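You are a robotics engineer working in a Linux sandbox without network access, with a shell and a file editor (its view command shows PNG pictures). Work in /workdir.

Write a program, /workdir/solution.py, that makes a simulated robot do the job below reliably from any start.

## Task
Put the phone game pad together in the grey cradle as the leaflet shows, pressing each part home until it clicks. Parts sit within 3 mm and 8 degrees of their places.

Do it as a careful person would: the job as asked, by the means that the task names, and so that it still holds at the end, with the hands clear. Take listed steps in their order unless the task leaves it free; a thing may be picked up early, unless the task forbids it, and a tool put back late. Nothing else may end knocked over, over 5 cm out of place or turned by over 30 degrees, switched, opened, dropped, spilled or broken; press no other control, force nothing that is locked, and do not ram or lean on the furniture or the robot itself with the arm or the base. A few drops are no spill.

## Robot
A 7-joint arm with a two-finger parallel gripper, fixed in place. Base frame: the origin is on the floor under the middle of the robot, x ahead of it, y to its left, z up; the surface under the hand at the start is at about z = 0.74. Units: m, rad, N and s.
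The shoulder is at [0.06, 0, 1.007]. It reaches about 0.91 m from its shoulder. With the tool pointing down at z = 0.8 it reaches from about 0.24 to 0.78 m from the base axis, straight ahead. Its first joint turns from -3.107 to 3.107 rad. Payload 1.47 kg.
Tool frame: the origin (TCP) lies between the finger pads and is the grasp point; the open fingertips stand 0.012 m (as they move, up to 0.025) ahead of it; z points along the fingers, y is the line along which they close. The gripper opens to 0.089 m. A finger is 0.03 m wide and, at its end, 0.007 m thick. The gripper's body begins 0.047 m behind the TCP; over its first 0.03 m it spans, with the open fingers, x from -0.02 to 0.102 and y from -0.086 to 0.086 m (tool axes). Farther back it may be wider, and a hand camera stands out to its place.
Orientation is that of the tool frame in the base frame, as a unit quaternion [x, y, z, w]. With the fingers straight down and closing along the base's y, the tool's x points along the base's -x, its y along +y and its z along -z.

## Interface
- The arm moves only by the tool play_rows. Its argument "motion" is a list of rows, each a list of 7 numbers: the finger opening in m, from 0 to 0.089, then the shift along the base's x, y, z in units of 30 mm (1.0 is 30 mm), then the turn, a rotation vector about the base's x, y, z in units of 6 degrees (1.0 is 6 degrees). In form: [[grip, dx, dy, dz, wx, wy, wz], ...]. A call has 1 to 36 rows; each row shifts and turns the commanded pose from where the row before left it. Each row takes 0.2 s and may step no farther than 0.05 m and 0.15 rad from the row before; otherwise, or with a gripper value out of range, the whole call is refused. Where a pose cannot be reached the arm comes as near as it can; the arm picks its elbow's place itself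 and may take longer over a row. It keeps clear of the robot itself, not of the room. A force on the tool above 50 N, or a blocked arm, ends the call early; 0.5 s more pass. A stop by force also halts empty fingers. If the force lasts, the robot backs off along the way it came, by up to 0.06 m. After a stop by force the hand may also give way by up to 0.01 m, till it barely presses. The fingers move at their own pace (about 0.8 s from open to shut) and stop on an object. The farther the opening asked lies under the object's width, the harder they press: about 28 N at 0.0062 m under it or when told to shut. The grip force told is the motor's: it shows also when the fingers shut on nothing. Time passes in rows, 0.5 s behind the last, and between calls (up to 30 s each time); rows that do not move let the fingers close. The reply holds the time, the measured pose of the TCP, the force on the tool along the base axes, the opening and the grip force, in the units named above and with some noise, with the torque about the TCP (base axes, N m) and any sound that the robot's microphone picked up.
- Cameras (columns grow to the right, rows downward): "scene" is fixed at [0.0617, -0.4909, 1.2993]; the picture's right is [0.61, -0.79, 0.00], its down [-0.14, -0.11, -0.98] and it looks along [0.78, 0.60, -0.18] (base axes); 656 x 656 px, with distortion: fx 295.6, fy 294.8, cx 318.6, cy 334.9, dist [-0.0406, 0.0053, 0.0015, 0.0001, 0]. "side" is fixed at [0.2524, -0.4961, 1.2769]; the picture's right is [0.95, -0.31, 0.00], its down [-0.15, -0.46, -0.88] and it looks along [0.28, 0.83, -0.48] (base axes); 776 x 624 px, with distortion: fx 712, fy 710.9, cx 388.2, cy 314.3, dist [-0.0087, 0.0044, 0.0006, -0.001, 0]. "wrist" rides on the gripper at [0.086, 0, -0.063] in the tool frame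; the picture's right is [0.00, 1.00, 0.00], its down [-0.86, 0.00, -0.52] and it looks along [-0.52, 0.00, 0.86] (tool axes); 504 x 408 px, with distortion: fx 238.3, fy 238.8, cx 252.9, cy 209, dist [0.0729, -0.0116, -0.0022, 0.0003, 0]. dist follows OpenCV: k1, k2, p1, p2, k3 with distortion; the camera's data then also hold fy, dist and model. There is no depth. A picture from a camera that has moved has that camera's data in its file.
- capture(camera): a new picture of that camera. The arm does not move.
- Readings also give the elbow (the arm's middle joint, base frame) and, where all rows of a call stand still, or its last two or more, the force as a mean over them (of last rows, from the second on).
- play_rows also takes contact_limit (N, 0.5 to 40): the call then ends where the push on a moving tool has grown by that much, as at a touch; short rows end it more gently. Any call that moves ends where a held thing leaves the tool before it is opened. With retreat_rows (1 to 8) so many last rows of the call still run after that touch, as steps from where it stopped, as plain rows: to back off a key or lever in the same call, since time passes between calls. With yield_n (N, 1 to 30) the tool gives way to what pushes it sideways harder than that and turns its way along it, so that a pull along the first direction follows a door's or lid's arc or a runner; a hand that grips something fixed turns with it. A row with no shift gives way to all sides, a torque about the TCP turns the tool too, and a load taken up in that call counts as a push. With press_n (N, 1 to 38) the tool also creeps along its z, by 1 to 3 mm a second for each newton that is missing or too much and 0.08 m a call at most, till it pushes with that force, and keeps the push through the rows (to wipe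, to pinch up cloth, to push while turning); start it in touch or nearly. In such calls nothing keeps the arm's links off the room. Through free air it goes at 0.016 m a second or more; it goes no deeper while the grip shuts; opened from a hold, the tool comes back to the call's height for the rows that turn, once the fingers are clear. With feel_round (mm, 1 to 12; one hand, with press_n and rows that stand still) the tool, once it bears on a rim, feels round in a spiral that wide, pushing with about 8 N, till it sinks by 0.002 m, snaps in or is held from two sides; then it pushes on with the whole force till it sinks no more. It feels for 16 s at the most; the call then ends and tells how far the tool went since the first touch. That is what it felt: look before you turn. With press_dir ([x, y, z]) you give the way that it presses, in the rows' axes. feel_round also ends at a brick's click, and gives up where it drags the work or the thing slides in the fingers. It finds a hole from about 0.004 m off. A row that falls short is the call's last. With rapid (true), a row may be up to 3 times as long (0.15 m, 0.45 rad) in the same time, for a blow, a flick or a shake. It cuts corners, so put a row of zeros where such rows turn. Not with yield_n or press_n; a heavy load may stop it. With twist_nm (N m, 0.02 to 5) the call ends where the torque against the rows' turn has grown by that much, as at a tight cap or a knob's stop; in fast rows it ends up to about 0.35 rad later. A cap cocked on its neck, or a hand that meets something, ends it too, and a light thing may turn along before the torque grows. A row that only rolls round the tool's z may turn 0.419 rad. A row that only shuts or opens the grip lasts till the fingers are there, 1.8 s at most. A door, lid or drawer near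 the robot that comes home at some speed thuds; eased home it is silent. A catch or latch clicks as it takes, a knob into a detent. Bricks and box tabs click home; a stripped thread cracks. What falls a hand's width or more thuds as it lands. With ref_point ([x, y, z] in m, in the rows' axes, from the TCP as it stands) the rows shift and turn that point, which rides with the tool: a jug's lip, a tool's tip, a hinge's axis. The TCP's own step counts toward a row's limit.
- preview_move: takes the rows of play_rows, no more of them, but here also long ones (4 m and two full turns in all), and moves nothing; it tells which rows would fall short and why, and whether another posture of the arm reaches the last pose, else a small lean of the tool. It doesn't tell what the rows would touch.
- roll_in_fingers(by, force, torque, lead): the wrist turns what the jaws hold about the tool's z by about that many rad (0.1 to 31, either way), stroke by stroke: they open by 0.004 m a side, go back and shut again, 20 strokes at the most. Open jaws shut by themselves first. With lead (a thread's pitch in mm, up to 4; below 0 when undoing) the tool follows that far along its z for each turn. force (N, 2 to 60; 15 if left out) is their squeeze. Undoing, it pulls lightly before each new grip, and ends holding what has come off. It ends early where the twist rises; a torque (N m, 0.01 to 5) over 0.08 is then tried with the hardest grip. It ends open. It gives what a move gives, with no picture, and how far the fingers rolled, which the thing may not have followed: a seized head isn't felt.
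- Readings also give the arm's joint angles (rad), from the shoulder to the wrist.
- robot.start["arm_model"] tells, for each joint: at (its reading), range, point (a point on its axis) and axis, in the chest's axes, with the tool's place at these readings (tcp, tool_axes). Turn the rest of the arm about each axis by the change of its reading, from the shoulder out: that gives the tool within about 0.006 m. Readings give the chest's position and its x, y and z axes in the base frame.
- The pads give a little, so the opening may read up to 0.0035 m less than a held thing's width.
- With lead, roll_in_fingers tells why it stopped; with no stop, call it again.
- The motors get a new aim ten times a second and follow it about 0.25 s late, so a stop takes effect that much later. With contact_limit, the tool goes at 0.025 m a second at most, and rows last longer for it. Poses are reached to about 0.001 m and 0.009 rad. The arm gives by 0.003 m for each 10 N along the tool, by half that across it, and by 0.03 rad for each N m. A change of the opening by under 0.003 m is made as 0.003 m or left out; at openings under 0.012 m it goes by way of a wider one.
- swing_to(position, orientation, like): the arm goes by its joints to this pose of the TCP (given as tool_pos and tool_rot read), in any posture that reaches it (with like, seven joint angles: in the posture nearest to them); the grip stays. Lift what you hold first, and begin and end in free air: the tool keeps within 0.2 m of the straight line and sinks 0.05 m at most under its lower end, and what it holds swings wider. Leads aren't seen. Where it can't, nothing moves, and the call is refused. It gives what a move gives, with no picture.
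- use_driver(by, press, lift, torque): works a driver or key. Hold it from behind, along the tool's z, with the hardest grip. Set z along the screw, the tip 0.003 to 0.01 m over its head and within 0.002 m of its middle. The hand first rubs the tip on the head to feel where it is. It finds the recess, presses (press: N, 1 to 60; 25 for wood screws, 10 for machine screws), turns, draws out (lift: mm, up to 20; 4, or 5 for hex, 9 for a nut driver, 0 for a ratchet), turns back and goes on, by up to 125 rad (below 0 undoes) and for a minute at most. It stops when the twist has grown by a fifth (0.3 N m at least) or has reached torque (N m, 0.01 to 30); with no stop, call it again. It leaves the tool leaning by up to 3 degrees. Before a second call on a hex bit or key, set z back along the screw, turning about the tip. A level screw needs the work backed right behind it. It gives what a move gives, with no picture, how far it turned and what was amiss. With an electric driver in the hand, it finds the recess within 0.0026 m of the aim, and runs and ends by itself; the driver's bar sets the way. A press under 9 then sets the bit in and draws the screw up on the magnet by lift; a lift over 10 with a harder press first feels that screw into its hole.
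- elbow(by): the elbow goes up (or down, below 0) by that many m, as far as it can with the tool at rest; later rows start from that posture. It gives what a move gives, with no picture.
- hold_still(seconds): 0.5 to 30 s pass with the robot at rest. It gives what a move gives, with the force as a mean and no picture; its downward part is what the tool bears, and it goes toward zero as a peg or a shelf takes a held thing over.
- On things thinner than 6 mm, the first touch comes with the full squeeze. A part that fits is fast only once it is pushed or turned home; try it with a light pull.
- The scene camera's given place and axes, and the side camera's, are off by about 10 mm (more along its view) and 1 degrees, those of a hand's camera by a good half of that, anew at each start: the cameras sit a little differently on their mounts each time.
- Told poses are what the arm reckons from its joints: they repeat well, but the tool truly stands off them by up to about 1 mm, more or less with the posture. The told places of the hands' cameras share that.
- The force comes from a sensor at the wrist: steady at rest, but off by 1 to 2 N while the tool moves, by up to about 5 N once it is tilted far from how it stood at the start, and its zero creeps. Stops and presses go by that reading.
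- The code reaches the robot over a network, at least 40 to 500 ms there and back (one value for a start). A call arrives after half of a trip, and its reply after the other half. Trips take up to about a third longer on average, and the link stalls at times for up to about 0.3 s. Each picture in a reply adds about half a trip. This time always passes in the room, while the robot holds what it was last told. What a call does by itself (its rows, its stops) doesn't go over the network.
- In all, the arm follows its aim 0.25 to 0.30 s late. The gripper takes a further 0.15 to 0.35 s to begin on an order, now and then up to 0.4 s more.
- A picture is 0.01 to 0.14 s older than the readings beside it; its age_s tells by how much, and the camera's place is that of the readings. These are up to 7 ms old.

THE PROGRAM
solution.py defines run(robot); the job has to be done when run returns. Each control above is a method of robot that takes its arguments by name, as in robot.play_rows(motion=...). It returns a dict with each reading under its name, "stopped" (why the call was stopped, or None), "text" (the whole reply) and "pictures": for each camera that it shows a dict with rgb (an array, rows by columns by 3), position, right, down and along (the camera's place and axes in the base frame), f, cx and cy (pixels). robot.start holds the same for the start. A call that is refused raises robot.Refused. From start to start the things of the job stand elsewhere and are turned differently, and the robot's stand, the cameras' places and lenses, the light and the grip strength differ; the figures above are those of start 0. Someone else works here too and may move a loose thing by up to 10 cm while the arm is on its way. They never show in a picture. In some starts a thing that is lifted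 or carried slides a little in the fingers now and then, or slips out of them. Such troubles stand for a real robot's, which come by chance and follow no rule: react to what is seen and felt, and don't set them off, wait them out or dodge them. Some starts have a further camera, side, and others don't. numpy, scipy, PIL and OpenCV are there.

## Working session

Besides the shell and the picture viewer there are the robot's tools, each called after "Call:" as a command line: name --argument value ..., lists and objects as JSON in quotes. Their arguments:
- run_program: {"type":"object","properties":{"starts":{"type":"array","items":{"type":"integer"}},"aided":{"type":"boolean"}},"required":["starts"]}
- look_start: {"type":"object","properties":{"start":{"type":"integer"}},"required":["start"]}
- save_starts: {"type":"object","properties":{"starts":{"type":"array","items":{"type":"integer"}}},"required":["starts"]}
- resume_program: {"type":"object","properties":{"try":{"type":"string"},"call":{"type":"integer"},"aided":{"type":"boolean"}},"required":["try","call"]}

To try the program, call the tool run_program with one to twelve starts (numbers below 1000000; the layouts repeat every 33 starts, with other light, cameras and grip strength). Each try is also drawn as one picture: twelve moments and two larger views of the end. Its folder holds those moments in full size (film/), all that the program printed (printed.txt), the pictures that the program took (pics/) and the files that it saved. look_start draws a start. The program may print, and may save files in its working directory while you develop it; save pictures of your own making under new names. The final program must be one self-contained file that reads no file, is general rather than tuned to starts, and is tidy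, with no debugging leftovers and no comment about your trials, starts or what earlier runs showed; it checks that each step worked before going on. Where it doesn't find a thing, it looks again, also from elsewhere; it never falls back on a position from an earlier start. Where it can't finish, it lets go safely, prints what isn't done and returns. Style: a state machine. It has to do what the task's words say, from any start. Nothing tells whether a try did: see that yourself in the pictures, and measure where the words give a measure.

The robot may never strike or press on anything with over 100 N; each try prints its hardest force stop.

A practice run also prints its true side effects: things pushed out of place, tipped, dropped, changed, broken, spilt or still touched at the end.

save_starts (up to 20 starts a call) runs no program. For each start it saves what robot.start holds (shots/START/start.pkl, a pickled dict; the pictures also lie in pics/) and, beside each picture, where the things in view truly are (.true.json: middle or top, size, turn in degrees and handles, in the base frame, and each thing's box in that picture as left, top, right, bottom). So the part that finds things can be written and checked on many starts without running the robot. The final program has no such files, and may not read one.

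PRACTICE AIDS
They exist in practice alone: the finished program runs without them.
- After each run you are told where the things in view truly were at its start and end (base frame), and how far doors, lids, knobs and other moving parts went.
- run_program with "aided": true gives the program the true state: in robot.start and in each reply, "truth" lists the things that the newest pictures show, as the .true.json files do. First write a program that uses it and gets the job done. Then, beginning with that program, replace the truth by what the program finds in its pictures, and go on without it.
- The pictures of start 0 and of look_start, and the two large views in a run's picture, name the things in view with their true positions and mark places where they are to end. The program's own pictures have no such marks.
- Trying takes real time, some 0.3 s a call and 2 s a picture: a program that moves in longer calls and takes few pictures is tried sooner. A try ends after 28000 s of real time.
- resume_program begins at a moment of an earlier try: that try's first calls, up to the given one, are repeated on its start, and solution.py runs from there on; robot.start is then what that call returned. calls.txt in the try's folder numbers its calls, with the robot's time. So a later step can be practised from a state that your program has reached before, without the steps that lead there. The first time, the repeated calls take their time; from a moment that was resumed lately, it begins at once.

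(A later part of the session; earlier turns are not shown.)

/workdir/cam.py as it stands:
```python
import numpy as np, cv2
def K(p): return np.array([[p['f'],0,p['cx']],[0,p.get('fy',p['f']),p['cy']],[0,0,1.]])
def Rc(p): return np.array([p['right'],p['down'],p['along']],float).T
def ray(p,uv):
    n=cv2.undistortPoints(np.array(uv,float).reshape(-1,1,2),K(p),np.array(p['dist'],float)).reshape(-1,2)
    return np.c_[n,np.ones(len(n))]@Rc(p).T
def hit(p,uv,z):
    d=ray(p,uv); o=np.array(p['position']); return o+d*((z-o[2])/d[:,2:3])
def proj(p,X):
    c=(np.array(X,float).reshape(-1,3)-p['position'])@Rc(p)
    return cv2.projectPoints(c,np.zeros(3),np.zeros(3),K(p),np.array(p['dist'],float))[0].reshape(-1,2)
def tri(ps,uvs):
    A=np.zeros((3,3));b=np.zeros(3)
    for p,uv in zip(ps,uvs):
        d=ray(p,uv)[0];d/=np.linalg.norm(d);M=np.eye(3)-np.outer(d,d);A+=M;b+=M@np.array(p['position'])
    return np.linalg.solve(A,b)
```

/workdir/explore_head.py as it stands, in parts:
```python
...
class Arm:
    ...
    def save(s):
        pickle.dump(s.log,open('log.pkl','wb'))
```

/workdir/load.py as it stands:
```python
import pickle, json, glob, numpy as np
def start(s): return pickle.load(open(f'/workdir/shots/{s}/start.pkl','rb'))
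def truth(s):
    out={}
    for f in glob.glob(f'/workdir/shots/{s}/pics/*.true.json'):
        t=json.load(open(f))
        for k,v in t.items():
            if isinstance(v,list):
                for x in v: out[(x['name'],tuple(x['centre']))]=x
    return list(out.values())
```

```bash
cd /workdir; cat runs/006*/printed.txt | cut -c1-200
```

```text
swing 6.8 [ 0.06 -0.   -0.07  0.    0.02 -0.   -0.01] [-0.5 -0.  -0. ] None
cradle [ 0.6 -0.5  0.1] [ 0.002  0.    -0.002]
swing 2.1 [-0.01  0.    0.01 -0.    0.01  0.   -0.01] [ 0.  -0.1 -0.1] None
cradle [0.3 0.4 0.1] [ 0.002 -0.001  0.008]
swing 1.8 [ 0.02 -0.   -0.02  0.   -0.   -0.    0.  ] [ 0.  -0.6 -0.5] None
cradle [-0.2  0.5  0.5] [ 0.003 -0.002 -0.001]
swing 2.0 [-0.1  -0.    0.11  0.   -0.01  0.    0.  ] [-0.5  0.6  0.6] None
cradle [ 0.1 -0.3 -0.7] [ 0.004 -0.003 -0.008]
swing 2.8 [-0.01  0.    0.02  0.   -0.   -0.   -0.  ] [ 0.1  0.4 -0.7] None
cradle [ 0.  -0.8  0.5] [ 0.001  0.001 -0.005]
swing 5.8 [ 0.03 -0.   -0.05  0.01  0.04 -0.01 -0.01] [-0.2  0.5 -0.5] None
shell [-0.4 -0.8 -0.4] [ 0.004  0.002 -0.001]
swing 2.2 [-0. -0. -0. -0. -0.  0.  0.] [-0.1 -0.3  0.5] None
shell [ 0.1  0.1 -0.8] [-0.003  0.     0.001]
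swing 1.9 [-0.   -0.    0.    0.   -0.   -0.   -0.01] [-0.  -0.3 -0.2] None
shell [0.2 0.3 0.2] [ 0.001 -0.001 -0.007]
swing 2.1 [-0. -0.  0.  0.  0. -0. -0.] [-0.3 -0.5  0.1] None
shell [0.2 0.2 0.1] [-0.004  0.002 -0.   ]
swing 3.6 [-0.02 -0.    0.02  0.01 -0.01 -0.    0.01] [-0.1  0.1  0.2] None
shell [ 0.1 -0.2 -0.6] [-0.003  0.005 -0.002]
swing 5.9 [ 0.02  0.01 -0.04 -0.01  0.03  0.01 -0.02] [ 0.1  0.3 -0.3] None
board [-0.4  0.4  0.2] [ 0.002 -0.002 -0.004]
swing 2.2 [ 0.01 -0.   -0.    0.    0.02 -0.01 -0.02] [-0.5 -0.   0.1] None
board [ 0.8 -0.   0.1] [-0.001  0.006 -0.   ]
swing 2.0 [-0.01 -0.    0.01  0.   -0.   -0.    0.  ] [0.3 0.1 0.1] None
board [-0.3 -0.2 -0.1] [ 0.     0.003 -0.002]
swing 2.0 [-0.01 -0.    0.01  0.   -0.01 -0.    0.  ] [-0.   0.4  0.5] None
board [-0.5 -0.5 -0.4] [-0.     0.004 -0.007]
swing 2.8 [-0.02 -0.    0.02  0.   -0.01 -0.    0.  ] [0.1 0.  0.5] None
board [-0.3 -0.1 -0.3] [-0.001 -0.001 -0.005]
far cover -0.13319743627831138 0
swing 5.1 [ 0.05 -0.   -0.05 -0.    0.06  0.01 -0.05] [-0.5  0.2 -0.1] None
cover [ 0.4 -0.1 -0.4] [-0.002  0.005  0.001]
swing 2.0 [-0.   -0.    0.01 -0.   -0.01 -0.    0.  ] [0.3 0.5 0.2] None
cover [-0.5 -0.8 -0.6] [ 0.006 -0.    -0.007]
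swing 2.1 [-0.01 -0.    0.02  0.   -0.01 -0.    0.  ] [-0.2  0.2 -0.3] None
cover [0.2 0.1 0.5] [-0.003  0.005 -0.004]
swing 2.8 [-0.02  0.    0.04 -0.   -0.03  0.01  0.01] [-0.1  0.2  0.4] None
cover [-0.2  0.  -0.2] [-0.002  0.    -0.002]
swing 5.9 [ 0.14 -0.   -0.14 -0.   -0.01  0.    0.01] [0.3 0.1 0.7] None
clip [-0.5  0.2 -0.4] [-0.002  0.002  0.001]
swing 2.1 [-0.    0.    0.01 -0.    0.01  0.   -0.01] [ 0.2 -0.1 -0.4] None
clip [-0.5 -0.   0.1] [0.    0.006 0.003]
swing 2.0 [ 0.03  0.   -0.03  0.   -0.01 -0.    0.01] [-0.1 -0.3 -0.4] None
clip [-0.2  0.3  0.3] [ 0.001 -0.007  0.002]
swing 1.8 [ 0. -0. -0.  0. -0. -0. -0.] [-0.2  0.1 -0. ] None
clip [0.2 0.1 0.3] [-0.002  0.001 -0.   ]
swing 2.8 [ 0.03  0.   -0.03 -0.   -0.01 -0.    0.01] [ 0.6 -0.2 -0.2] None
clip [-0.4  0.7  0.5] [-0.001 -0.001 -0.001]
swing 5.9 [ 0.01  0.   -0.02 -0.    0.01  0.   -0.01] [ 0.  -0.2  0.3] None
holder [ 0.   0.1 -0.1] [ 0.001 -0.006  0.001]
swing 2.0 [ 0.02 -0.   -0.02  0.    0.01  0.01 -0.01] [-0.6  0.5 -0. ] None
holder [ 0.  -0.4 -0.4] [ 0.003  0.001 -0.002]
swing 2.0 [ 0.01  0.   -0.02 -0.    0.    0.01 -0.  ] [-0.2 -0.2 -0.4] None
holder [-0.   0.3  0.1] [ 0.002 -0.004 -0.   ]
swing 2.0 [ 0.01 -0.   -0.01  0.    0.   -0.   -0.01] [0.3 0.6 0.2] None
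holder [-0.8 -0.4 -0.7] [ 0.001  0.002 -0.009]
swing 2.8 [-0.03 -0.    0.03  0.   -0.02 -0.    0.01] [ 0.2 -0.   0.3] None
holder [-0.3  0.2 -0.8] [-0.003  0.007 -0.002]
swing 5.9 [ 0.08  0.   -0.09 -0.    0.04  0.   -0.03] [-0.1  0.3  0.1] None
stick [ 0.1 -0.5  0.3] [0.002 0.001 0.001]
swing 2.3 [ 0.01 -0.   -0.01  0.    0.01 -0.01 -0.01] [-0.1  0.3 -0.1] None
stick [-0.1 -0.1  0.2] [-0.002  0.001 -0.001]
swing 1.8 [ 0.04 -0.   -0.04  0.    0.01  0.   -0.  ] [-0.2  0.4  0.2] None
stick [-0.2  0.5 -0.3] [-0.001 -0.    -0.005]
swing 1.8 [-0.01 -0.    0.01 -0.   -0.01  0.01  0.  ] [-0.1  0.4 -0.1] None
stick [ 0.1 -0.4 -0.5] [-0.002  0.001 -0.002]
swing 2.8 [-0.01  0.    0.01 -0.   -0.   -0.   -0.  ] [ 0.3 -0.5 -0.5] None
stick [-0.2  0.9  0.6] [-0.001  0.002  0.   ]
swing 5.9 [ 0.02  0.   -0.02 -0.    0.01  0.   -0.01] [0.5 0.  0.2] None
key [-1.2  0.  -0.3] [ 0.002 -0.001 -0.006]
swing 2.0 [-0.03 -0.    0.03  0.   -0.02  0.    0.02] [-0.4  0.1  0.5] None
key [-0.2 -0.3 -1. ] [ 0.001 -0.003 -0.001]
swing 1.8 [ 0.02  0.   -0.03 -0.    0.01  0.   -0.01] [-0.1 -0.3 -0.3] None
key [0.  0.1 0.7] [-0.002 -0.001  0.001]
swing 2.0 [-0.01 -0.    0.01  0.    0.   -0.   -0.  ] [-0.5  0.  -0.1] None
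key [ 0.3 -0.2  0. ] [-0.008  0.001 -0.002]
swing 2.8 [-0.04 -0.    0.04  0.   -0.02 -0.    0.01] [-0.3  0.4  0.6] None
key [ 0.2 -0.  -0.7] [ 0.001 -0.001 -0.001]
swing 5.9 [ 0.11 -0.   -0.11  0.01  0.02 -0.   -0.02] [-0.5  0.3  0. ] None
cap [ 0.7 -0.2 -0.2] [-0.002  0.002 -0.006]
swing 2.2 [ 0.01 -0.   -0.01  0.   -0.01 -0.    0.01] [0.4 0.  0.5] None
cap [ 0.  -0.4 -0.4] [-0.     0.001 -0.003]
swing 1.9 [ 0.05  0.   -0.06 -0.    0.    0.   -0.  ] [ 0.  -0.3 -0.1] None
cap [ 0.1  0.6 -0.6] [-0.005  0.002 -0.   ]
swing 1.9 [-0.03  0.    0.03 -0.    0.02  0.   -0.02] [-0.1 -0.  -0.1] None
cap [-0.1  0.3 -0.1] [-0.007 -0.002 -0.001]
swing 2.9 [ 0.04 -0.   -0.04  0.   -0.   -0.    0.  ] [0.1 0.2 0.4] None
cap [-0.5 -0.4 -0.4] [ 0.001  0.001 -0.003]
swing 5.9 [ 0.04 -0.   -0.04  0.    0.02 -0.   -0.01] [-0.2 -0.4 -0.2] None
motor [0.6 0.4 0.2] [ 0.004 -0.002  0.005]
swing 2.2 [-0.01 -0.    0.    0.   -0.02  0.    0.02] [-0.8  0.6 -0. ] None
motor [ 0.8 -0.4 -0.4] [-0.005 -0.001 -0.   ]
swing 1.8 [ 0.03 -0.   -0.03  0.    0.01  0.   -0.01] [-0.5  0.1 -0.1] None
motor [ 0.5  0.7 -0.1] [ 0.001  0.001 -0.005]
swing 1.9 [-0.04 -0.    0.04  0.   -0.01 -0.   -0.  ] [-0.2  0.2 -0.4] None
motor [ 0.7 -0.5  0. ] [-0.005  0.004 -0.005]
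swing 2.9 [-0.06  0.    0.06 -0.   -0.02  0.    0.01] [ 0.2 -0.3 -0.3] None
motor [-0.1  0.5 -0.1] [ 0.     0.001 -0.001]
swing 5.9 [ 0.03 -0.   -0.03  0.    0.    0.   -0.  ] [0.1 0.4 0.5] None
red [ 0.2 -0.7 -0.4] [-0.002 -0.    -0.002]
swing 2.4 [ 0.03 -0.   -0.03  0.   -0.01 -0.    0.  ] [-0.3 -0.3 -0. ] None
red [0.4 0.3 0.2] [-0.008 -0.001 -0.006]
swing 1.8 [ 0.08  0.   -0.08  0.    0.    0.   -0.  ] [-0.1  0.1 -0.3] None
red [-0.4 -0.4  0.2] [-0.004 -0.001 -0.   ]
swing 1.8 [-0.  0.  0. -0.  0.  0. -0.] [-0.1 -0.3  0.4] None
red [-0.5  0.4 -0.3] [ 0.002 -0.006 -0.001]
swing 2.8 [ 0.11 -0.   -0.11  0.   -0.01 -0.    0.01] [ 0.3 -0.2  0. ] None
red [-0.3  0.4 -0.2] [ 0.001  0.001 -0.002]
swing 5.2 [-0.05 -0.    0.05  0.    0.02 -0.   -0.01] [-0.5  0.4 -0.3] None
stopped stopped in row 1: the force on the tool changed by as much as was asked; the commanded pose now lies on the row's line, as far along as the tool got
off 0.0069 [0.38, 0.05, 0.745]
0.089 0.0887 [0.3803, 0.0498, 0.7519] [0.5, -0.1, 1.6] stopped in row 1: the force on the tool changed by as much as was asked; the commanded pose now lies on the row's line, as far along as the tool 
    [0.3803, 0.0498, 0.7519] [0.1, -0.3, 0.8]
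stopped stopped in row 1: the force on the tool changed by as much as was asked; the commanded pose now lies on the row's line, as far along as the tool got
off 0.0156 [0.38, 0.05, 0.745]
0.06 0.06 [0.3803, 0.0502, 0.7606] [-0.2, -0.9, 1.5] stopped in row 1: the force on the tool changed by as much as was asked; the commanded pose now lies on the row's line, as far along as the tool go
    [0.3803, 0.0503, 0.7607] [0.0, -0.8, 1.4]
stopped stopped in row 1: the force on the tool changed by as much as was asked; the commanded pose now lies on the row's line, as far along as the tool got
off 0.0187 [0.38, 0.05, 0.745]
0.04 0.0401 [0.3801, 0.0498, 0.7637] [-0.3, -0.5, 1.1] stopped in row 1: the force on the tool changed by as much as was asked; the commanded pose now lies on the row's line, as far along as the tool 
    [0.3801, 0.0499, 0.7637] [-0.2, -0.6, 0.9]
stopped stopped in row 1: the force on the tool changed by as much as was asked; the commanded pose now lies on the row's line, as far along as the tool got
off 0.0197 [0.38, 0.05, 0.745]
0.025 0.0249 [0.3805, 0.0498, 0.7647] [0.0, -0.4, 0.9] stopped in row 1: the force on the tool changed by as much as was asked; the commanded pose now lies on the row's line, as far along as the tool 
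    [0.3803, 0.0498, 0.7648] [0.1, -0.4, 0.7]
stopped stopped in row 1: the force on the tool changed by as much as was asked; the commanded pose now lies on the row's line, as far along as the tool got
off 0.0198 [0.38, 0.05, 0.745]
0.012 0.012 [0.3805, 0.0507, 0.7648] [0.0, -0.1, 1.5] stopped in row 1: the force on the tool changed by as much as was asked; the commanded pose now lies on the row's line, as far along as the tool g
    [0.3799, 0.0499, 0.7647] [-0.1, -0.2, 0.3]
stopped stopped in row 1: the force on the tool changed by as much as was asked; the commanded pose now lies on the row's line, as far along as the tool got
off 0.0189 [0.38, 0.05, 0.745]
0.0 0.0 [0.3817, 0.0508, 0.7638] [-0.2, -0.2, 1.4] stopped in row 1: the force on the tool changed by as much as was asked; the commanded pose now lies on the row's line, as far along as the tool got
    [0.38, 0.0506, 0.764] [-0.1, -0.2, 0.3]
t: 407.9
tool_pos: [0.3798, 0.0497, 0.7992]
tool_rot: [-0.478, 0.878, 0.0, 0.002]
contact_force: [0.2, 0.0, 0.5]
moment: [0.01, 0.02, 0.0]
opening: 0.0
gripper_force: 22.5
joint angles: [0.091, -0.147, 0.066, 2.768, 0.023, 0.517, 2.283]
elbow: [0.0689, 0.0039, 1.3048]
joints allow a turn about the tool's z of: [0.873, -6.109]
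chest position: [-0.0002, 0.0001, 1.0069]
chest axes: [[1.0, 0.0, 0.0], [0.0, 1.0, 0.0], [0.0, 0.0, 1.0]]
```

```bash
cd /workdir; cat > ba.py <<'E'
import pickle,cv2,numpy as np,sys
from cam import *
from scipy.spatial.transform import Rotation as Rot
from scipy.optimize import least_squares
np.set_printoptions(precision=4,suppress=True,linewidth=150)
L=pickle.load(open('runs/006_start19/log.pkl','rb'))+pickle.load(open('runs/005_start19/log.pkl','rb'))
P=[r['pictures']['wrist'] for t,r in L]
# ortho views -> sift
sift=cv2.SIFT_create(contrastThreshold=0.02)
F=[]
for p in P:
    c=hit(p,[(252,150)],0.745)[0]; s=0.0005; n=640
    gx,gy=np.meshgrid(c[0]+(np.arange(n)-n/2)*s,c[1]+(np.arange(n)-n/2)*s)
    X=np.c_[gx.ravel(),gy.ravel(),np.full(n*n,0.745)]
    cc=(X-p['position'])@Rc(p); ok=(cc[:,2]>0.05)&(cc[:,2]<0.22)&(np.hypot(cc[:,0],cc[:,1])<1.5*cc[:,2])
    uv=proj(p,X); ok&=(uv[:,0]>5)&(uv[:,0]<498)&(uv[:,1]>8)&(uv[:,1]<245)
    uv=uv.reshape(n,n,2).astype(np.float32)
    g=cv2.remap(cv2.cvtColor(p['rgb'],cv2.COLOR_RGB2GRAY),uv[...,0],uv[...,1],cv2.INTER_CUBIC)
    kp,d=sift.detectAndCompute(g,cv2.erode(ok.reshape(n,n).astype(np.uint8),np.ones((9,9))))
    xy=np.array([k.pt for k in kp]).reshape(-1,2); W=np.c_[c[0]+(xy[:,0]-n/2)*s,c[1]+(xy[:,1]-n/2)*s,np.full(len(xy),0.745)]
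    F.append((W,proj(p,W) if len(W) else None,d,np.array([k.angle for k in kp])))
M=[]
for i in range(len(P)):
    for j in range(i):
        if F[i][2] is None or F[j][2] is None or len(F[j][2])<2: continue
        if np.linalg.norm(P[i]['position']-P[j]['position'])<0.05: continue
        for a,b in cv2.BFMatcher().knnMatch(F[i][2],F[j][2],k=2):
            if a.distance<0.6*b.distance and np.linalg.norm(F[i][0][a.queryIdx]-F[j][0][a.trainIdx])<0.03 and abs((F[i][3][a.queryIdx]-F[j][3][a.trainIdx]+180)%360-180)<12:
                M.append((i,j,*F[i][1][a.queryIdx],*F[j][1][a.trainIdx]))
M=np.array(M);print(len(M))
I=M[:,0].astype(int);J=M[:,1].astype(int)
p0=P[0];und=lambda uv:np.c_[cv2.undistortPoints(uv.reshape(-1,1,2).copy(),K(p0),np.array(p0['dist'],float)).reshape(-1,2),np.ones(len(uv))]
a=und(M[:,2:4]);b=und(M[:,4:6])
RR=np.array([Rc(p) for p in P]);CC=np.array([p['position'] for p in P])
def res(x,full=False):
    R=RR@Rot.from_rotvec(x[3:6]).as_matrix();C=CC+RR@x[:3]
    d1=np.einsum('nij,nj->ni',R[I],a);d2=np.einsum('nij,nj->ni',R[J],b)
    d1/=np.linalg.norm(d1,axis=1)[:,None];d2/=np.linalg.norm(d2,axis=1)[:,None]
    n=np.cross(d1,d2);nn=np.linalg.norm(n,axis=1);B=C[J]-C[I]
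    if full:
        t=np.einsum('ni,ni->n',np.cross(B,d2),n)/nn**2; return C[I]+d1*t[:,None]
    return np.einsum('ni,ni->n',B,n)/nn*1000
r=least_squares(res,np.zeros(6),loss='cauchy',f_scale=0.3,x_scale=0.01);print(r.x,np.median(abs(r.fun)))
X=res(r.x,True);g=abs(r.fun)<0.3
h,e=np.histogram(X[g,2],np.arange(0.736,0.766,0.001));print([(round(x,3),int(y)) for x,y in zip(e,h)])
np.save('he19.npy',r.x)
E
python3 ba.py
```

```text
3792
[ 0.0043  0.0009  0.0034  0.0006 -0.0085  0.0057] 0.37029132578683505
[(np.float64(0.736), 1), (np.float64(0.737), 1), (np.float64(0.738), 4), (np.float64(0.739), 62), (np.float64(0.74), 198), (np.float64(0.741), 41), (np.float64(0.742), 17), (np.float64(0.743), 27), (np.float64(0.744), 16), (np.float64(0.745), 6), (np.float64(0.746), 9), (np.float64(0.747), 3), (np.float64(0.748), 3), (np.float64(0.749), 6), (np.float64(0.75), 25), (np.float64(0.751), 268), (np.float64(0.752), 292), (np.float64(0.753), 209), (np.float64(0.754), 164), (np.float64(0.755), 103), (np.float64(0.756), 16), (np.float64(0.757), 19), (np.float64(0.758), 29), (np.float64(0.759), 16), (np.float64(0.76), 17), (np.float64(0.761), 22), (np.float64(0.762), 14), (np.float64(0.763), 9), (np.float64(0.764), 2), (np.float64(0.765), 0)]
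```

```bash
cd /workdir; cat > ds.py <<'E'
import pickle,cv2,numpy as np
from cam import *
from scipy.spatial.transform import Rotation as Rot
np.set_printoptions(precision=4,suppress=True,linewidth=150)
he=np.load('/workdir/he19.npy')
L=pickle.load(open('/workdir/runs/006_start19/log.pkl','rb'))
V={}
for t,r in L:
    p=dict(r['pictures']['wrist']); R=Rc(p); p['position']=p['position']+R@he[:3]; R=R@Rot.from_rotvec(he[3:]).as_matrix()
    p['right'],p['down'],p['along']=R.T; V.setdefault(t,[]).append(p)
def ortho(p,c,yaw,z,w,h,s=6,grid=True,gamma=0.6):
    gx,gy=np.meshgrid((np.arange(w*s)+.5)/s-w/2,h/2-(np.arange(h*s)+.5)/s)
    a=np.radians(yaw); X=np.c_[c[0]+(gx*np.cos(a)-gy*np.sin(a)).ravel()/1e3,c[1]+(gx*np.sin(a)+gy*np.cos(a)).ravel()/1e3,np.full(gx.size,z)]
    uv=proj(p,X).reshape(h*s,w*s,2).astype(np.float32)
    im=cv2.remap(p['rgb'][:,:,::-1].copy(),uv[...,0],uv[...,1],cv2.INTER_CUBIC); im=(255*(im/255.)**gamma).astype(np.uint8)
    if grid:
        for x in range(-w//20*10,w//2+1,10):
            for y in range(-h//20*10,h//2+1,10):
                cv2.drawMarker(im,(int((x+w/2)*s),int((h/2-y)*s)),(0,0,255),0,11 if x==y==0 else 5)
    return im
E
python3 - <<'E'
from ds import *
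a=[ortho(V['cradle'][0],(0.55,-0.07),-90,0.75,220,120,5),ortho(V['shell'][0],(0.7,-0.07),-92,0.752,220,70,5),ortho(V['board'][0],(0.7,0.105),-87,0.7535,220,60,5),ortho(V['cover'][2],(0.7,-0.258),-88,0.762,220,70,5)]
cv2.imwrite('v/a.png',np.vstack(a))
E
```

```text
(no output)
```

View /workdir/v/a.png

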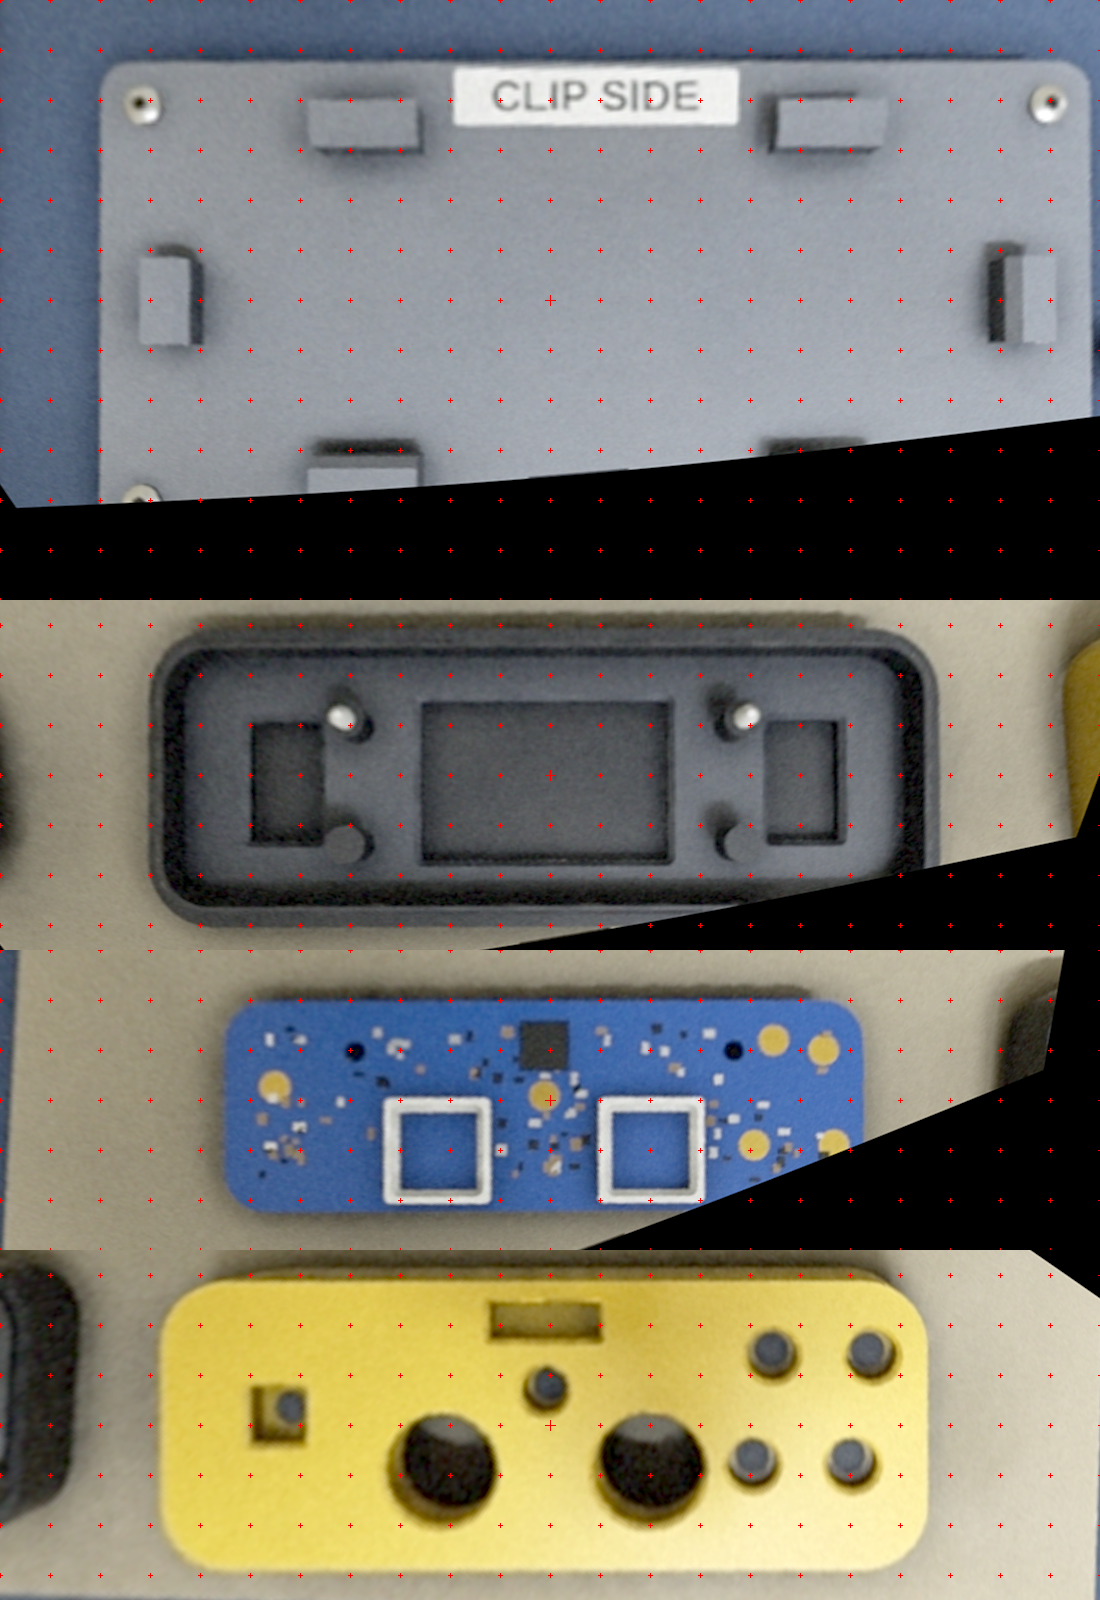

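```bash
cd /workdir; python3 - <<'E'
from ds import *
def crop(p,c,w,h,s):
    u,v=proj(p,c)[0]
    im=cv2.getRectSubPix(np.ascontiguousarray(p['rgb'][:,:,::-1]),(w,h),(float(u),float(v)))
    im=(255*(im/255.)**0.55).astype(np.uint8)
    return cv2.resize(im[::-1,::-1],None,fx=s,fy=s,interpolation=cv2.INTER_CUBIC)
it=[('stick',[0.39,-0.363,0.748]),('key',[0.616,0.155,0.75]),('cap',[0.45,-0.118,0.749]),('motor',[0.539,-0.249,0.749]),('red',[0.496,0.001,0.745]),('cap',[0.488,-0.158,0.746])]
a=np.vstack([np.hstack([crop(V[n][k],c,60,60,5) for n,c in it]) for k in (1,2)])
b=np.hstack([crop(V['shell'][1],[0.7,-0.07,0.755],300,120,3),crop(V['shell'][2],[0.7,-0.07,0.755],300,120,3)])
c=np.hstack([crop(V['clip'][1],[0.365,-0.2,0.75],300,120,3),crop(V['clip'][2],[0.365,-0.2,0.75],300,120,3)])
d=np.hstack([crop(V['cover'][0],[0.7,-0.258,0.755],300,120,3),crop(V['cradle'][1],[0.55,-0.08,0.755],300,120,3)])
cv2.imwrite('v/a.png',np.vstack([a,b,c,d]))
E
```

```text
(no output)
```

View /workdir/v/a.png

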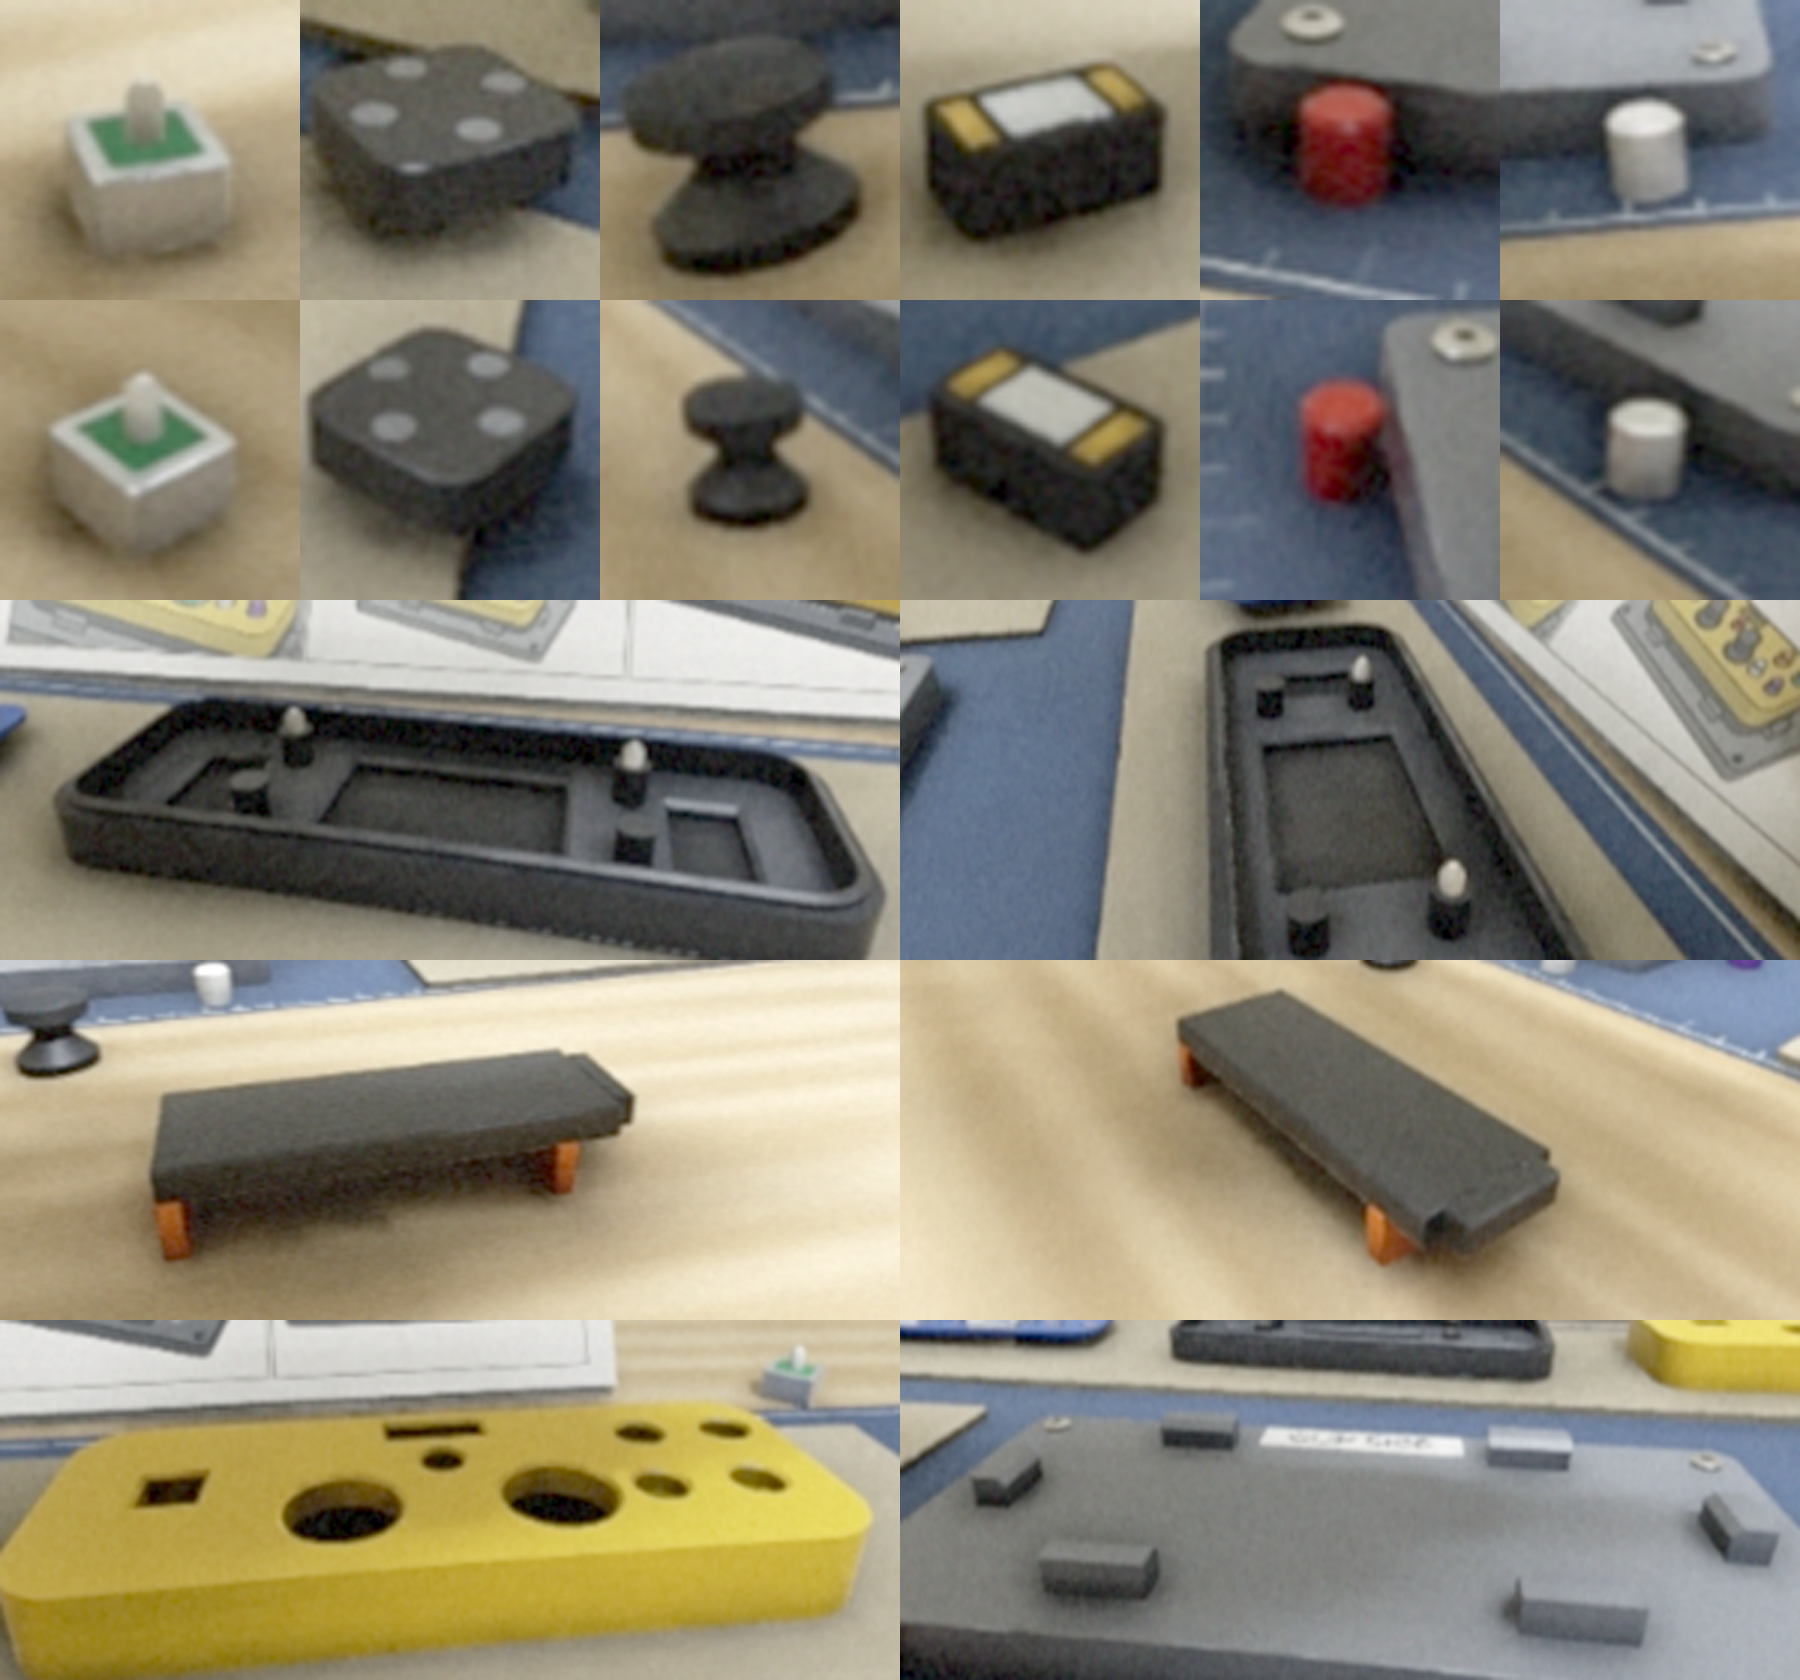

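```bash
cd /workdir; python3 - <<'E'
from load import *; from cam import *; import cv2
np.set_printoptions(precision=3,suppress=True,linewidth=150)
p=start(1)['pictures']['side']
src=np.float32([[570/3+150,50/3+80],[1265/3+150,130/3+80],[1065/3+150,757/3+80],[399/3+150,568/3+80]])-0.33
W,H=440,310
ref=cv2.warpPerspective(p['rgb'],cv2.getPerspectiveTransform(src,np.float32([[0,0],[W,0],[W,H],[0,H]])),(W,H),flags=cv2.INTER_CUBIC)
sift=cv2.SIFT_create(); k0,d0=sift.detectAndCompute(ref,None)
out=[]
for s in range(33):
    p=start(s)['pictures']['side']; im=cv2.resize(p['rgb'],None,fx=2,fy=2,interpolation=cv2.INTER_CUBIC)
    k,d=sift.detectAndCompute(im,None)
    m=[a for a,b in cv2.BFMatcher().knnMatch(d0,d,k=2) if a.distance<0.8*b.distance]
    Hm,inl=cv2.findHomography(np.float32([k0[a.queryIdx].pt for a in m]),np.float32([k[a.trainIdx].pt for a in m]),cv2.RANSAC,3)
    w=cv2.warpPerspective(im,Hm,(W,H),flags=cv2.WARP_INVERSE_MAP|cv2.INTER_CUBIC)
    out.append(cv2.resize(w[125:300,325:435,::-1],None,fx=1.5,fy=1.5))
    c=cv2.perspectiveTransform(np.float32([[[0,H],[W,H]]]),Hm)[0]/2
    b=hit(p,c,0.74)
    T={x['name']:x for x in truth(s)}
    print(s,inl.sum(),b[:,:2].ravel(),round(np.linalg.norm(b[1]-b[0]),3),round(np.degrees(np.arctan2(*(b[1]-b[0])[1::-1])),1),T['pad circuit board']['centre'][:2])
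cv2.imwrite('v/a.png',np.vstack([np.hstack(out[i:i+11]) for i in (0,11,22)]))
E
```

```text
0 157 [0.781 0.597 0.781 0.174] 0.423 -90.0 [0.711, 0.525]
1 1043 [ 0.601 -0.759  0.169 -0.755] 0.432 179.6 [0.455, -0.65]
2 479 [ 0.783  0.332  0.779 -0.092] 0.424 -90.5 [0.715, 0.297]
3 339 [ 0.794  0.283  0.791 -0.149] 0.432 -90.5 [0.693, 0.207]
4 367 [ 0.812  0.4    0.819 -0.006] 0.406 -89.0 [0.741, 0.441]
5 204 [ 0.797  0.254  0.801 -0.174] 0.428 -89.5 [0.697, 0.247]
6 365 [0.833 0.441 0.844 0.02 ] 0.421 -88.4 [0.758, 0.43]
7 316 [ 0.817  0.311  0.827 -0.107] 0.418 -88.6 [0.749, 0.317]
8 180 [0.799 0.567 0.807 0.14 ] 0.427 -88.9 [0.693, 0.472]
9 251 [0.803 0.531 0.811 0.109] 0.422 -88.9 [0.7, 0.505]
10 500 [ 0.788  0.305  0.768 -0.117] 0.423 -92.6 [0.7, 0.305]
11 284 [0.79  0.439 0.782 0.023] 0.416 -91.2 [0.707, 0.412]
12 427 [ 0.775  0.372  0.779 -0.045] 0.418 -89.3 [0.701, 0.397]
13 461 [ 0.855  0.4    0.857 -0.029] 0.429 -89.7 [0.765, 0.339]
14 512 [0.805 0.439 0.807 0.008] 0.431 -89.7 [0.706, 0.388]
15 142 [ 0.791  0.353  0.796 -0.074] 0.426 -89.4 [0.71, 0.408]
16 422 [ 0.763  0.216  0.777 -0.191] 0.407 -88.0 [0.715, 0.209]
17 112 [0.786 0.44  0.795 0.018] 0.422 -88.7 [0.716, 0.355]
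18 365 [ 0.826  0.143  0.828 -0.265] 0.408 -89.8 [0.762, 0.109]
19 186 [ 0.761  0.059  0.781 -0.34 ] 0.4 -87.1 [0.7, 0.105]
20 77 [ 0.779  0.328  0.777 -0.096] 0.424 -90.4 [0.706, 0.329]
21 238 [ 1.014 -0.293  0.696 -0.609] 0.448 -135.1 [0.887, -0.244]
22 100 [0.511 0.734 0.822 0.433] 0.432 -44.1 [0.49, 0.638]
23 402 [ 0.803  0.348  0.8   -0.078] 0.426 -90.4 [0.694, 0.321]
24 197 [ 0.457 -0.765  0.028 -0.763] 0.429 179.7 [0.432, -0.653]
25 257 [ 0.8    0.394  0.804 -0.033] 0.427 -89.4 [0.701, 0.405]
26 266 [0.78  0.459 0.806 0.034] 0.426 -86.4 [0.7, 0.419]
27 462 [0.749 0.432 0.759 0.03 ] 0.402 -88.5 [0.7, 0.455]
28 540 [ 0.845  0.402  0.841 -0.03 ] 0.432 -90.5 [0.757, 0.368]
29 268 [ 0.792  0.26   0.795 -0.169] 0.429 -89.7 [0.7, 0.205]
30 140 [ 0.762  0.315  0.772 -0.094] 0.409 -88.6 [0.708, 0.23]
31 363 [ 0.786  0.349  0.789 -0.075] 0.424 -89.6 [0.7, 0.305]
32 120 [ 0.495 -0.73   0.071 -0.735] 0.425 -179.4 [0.445, -0.655]
```

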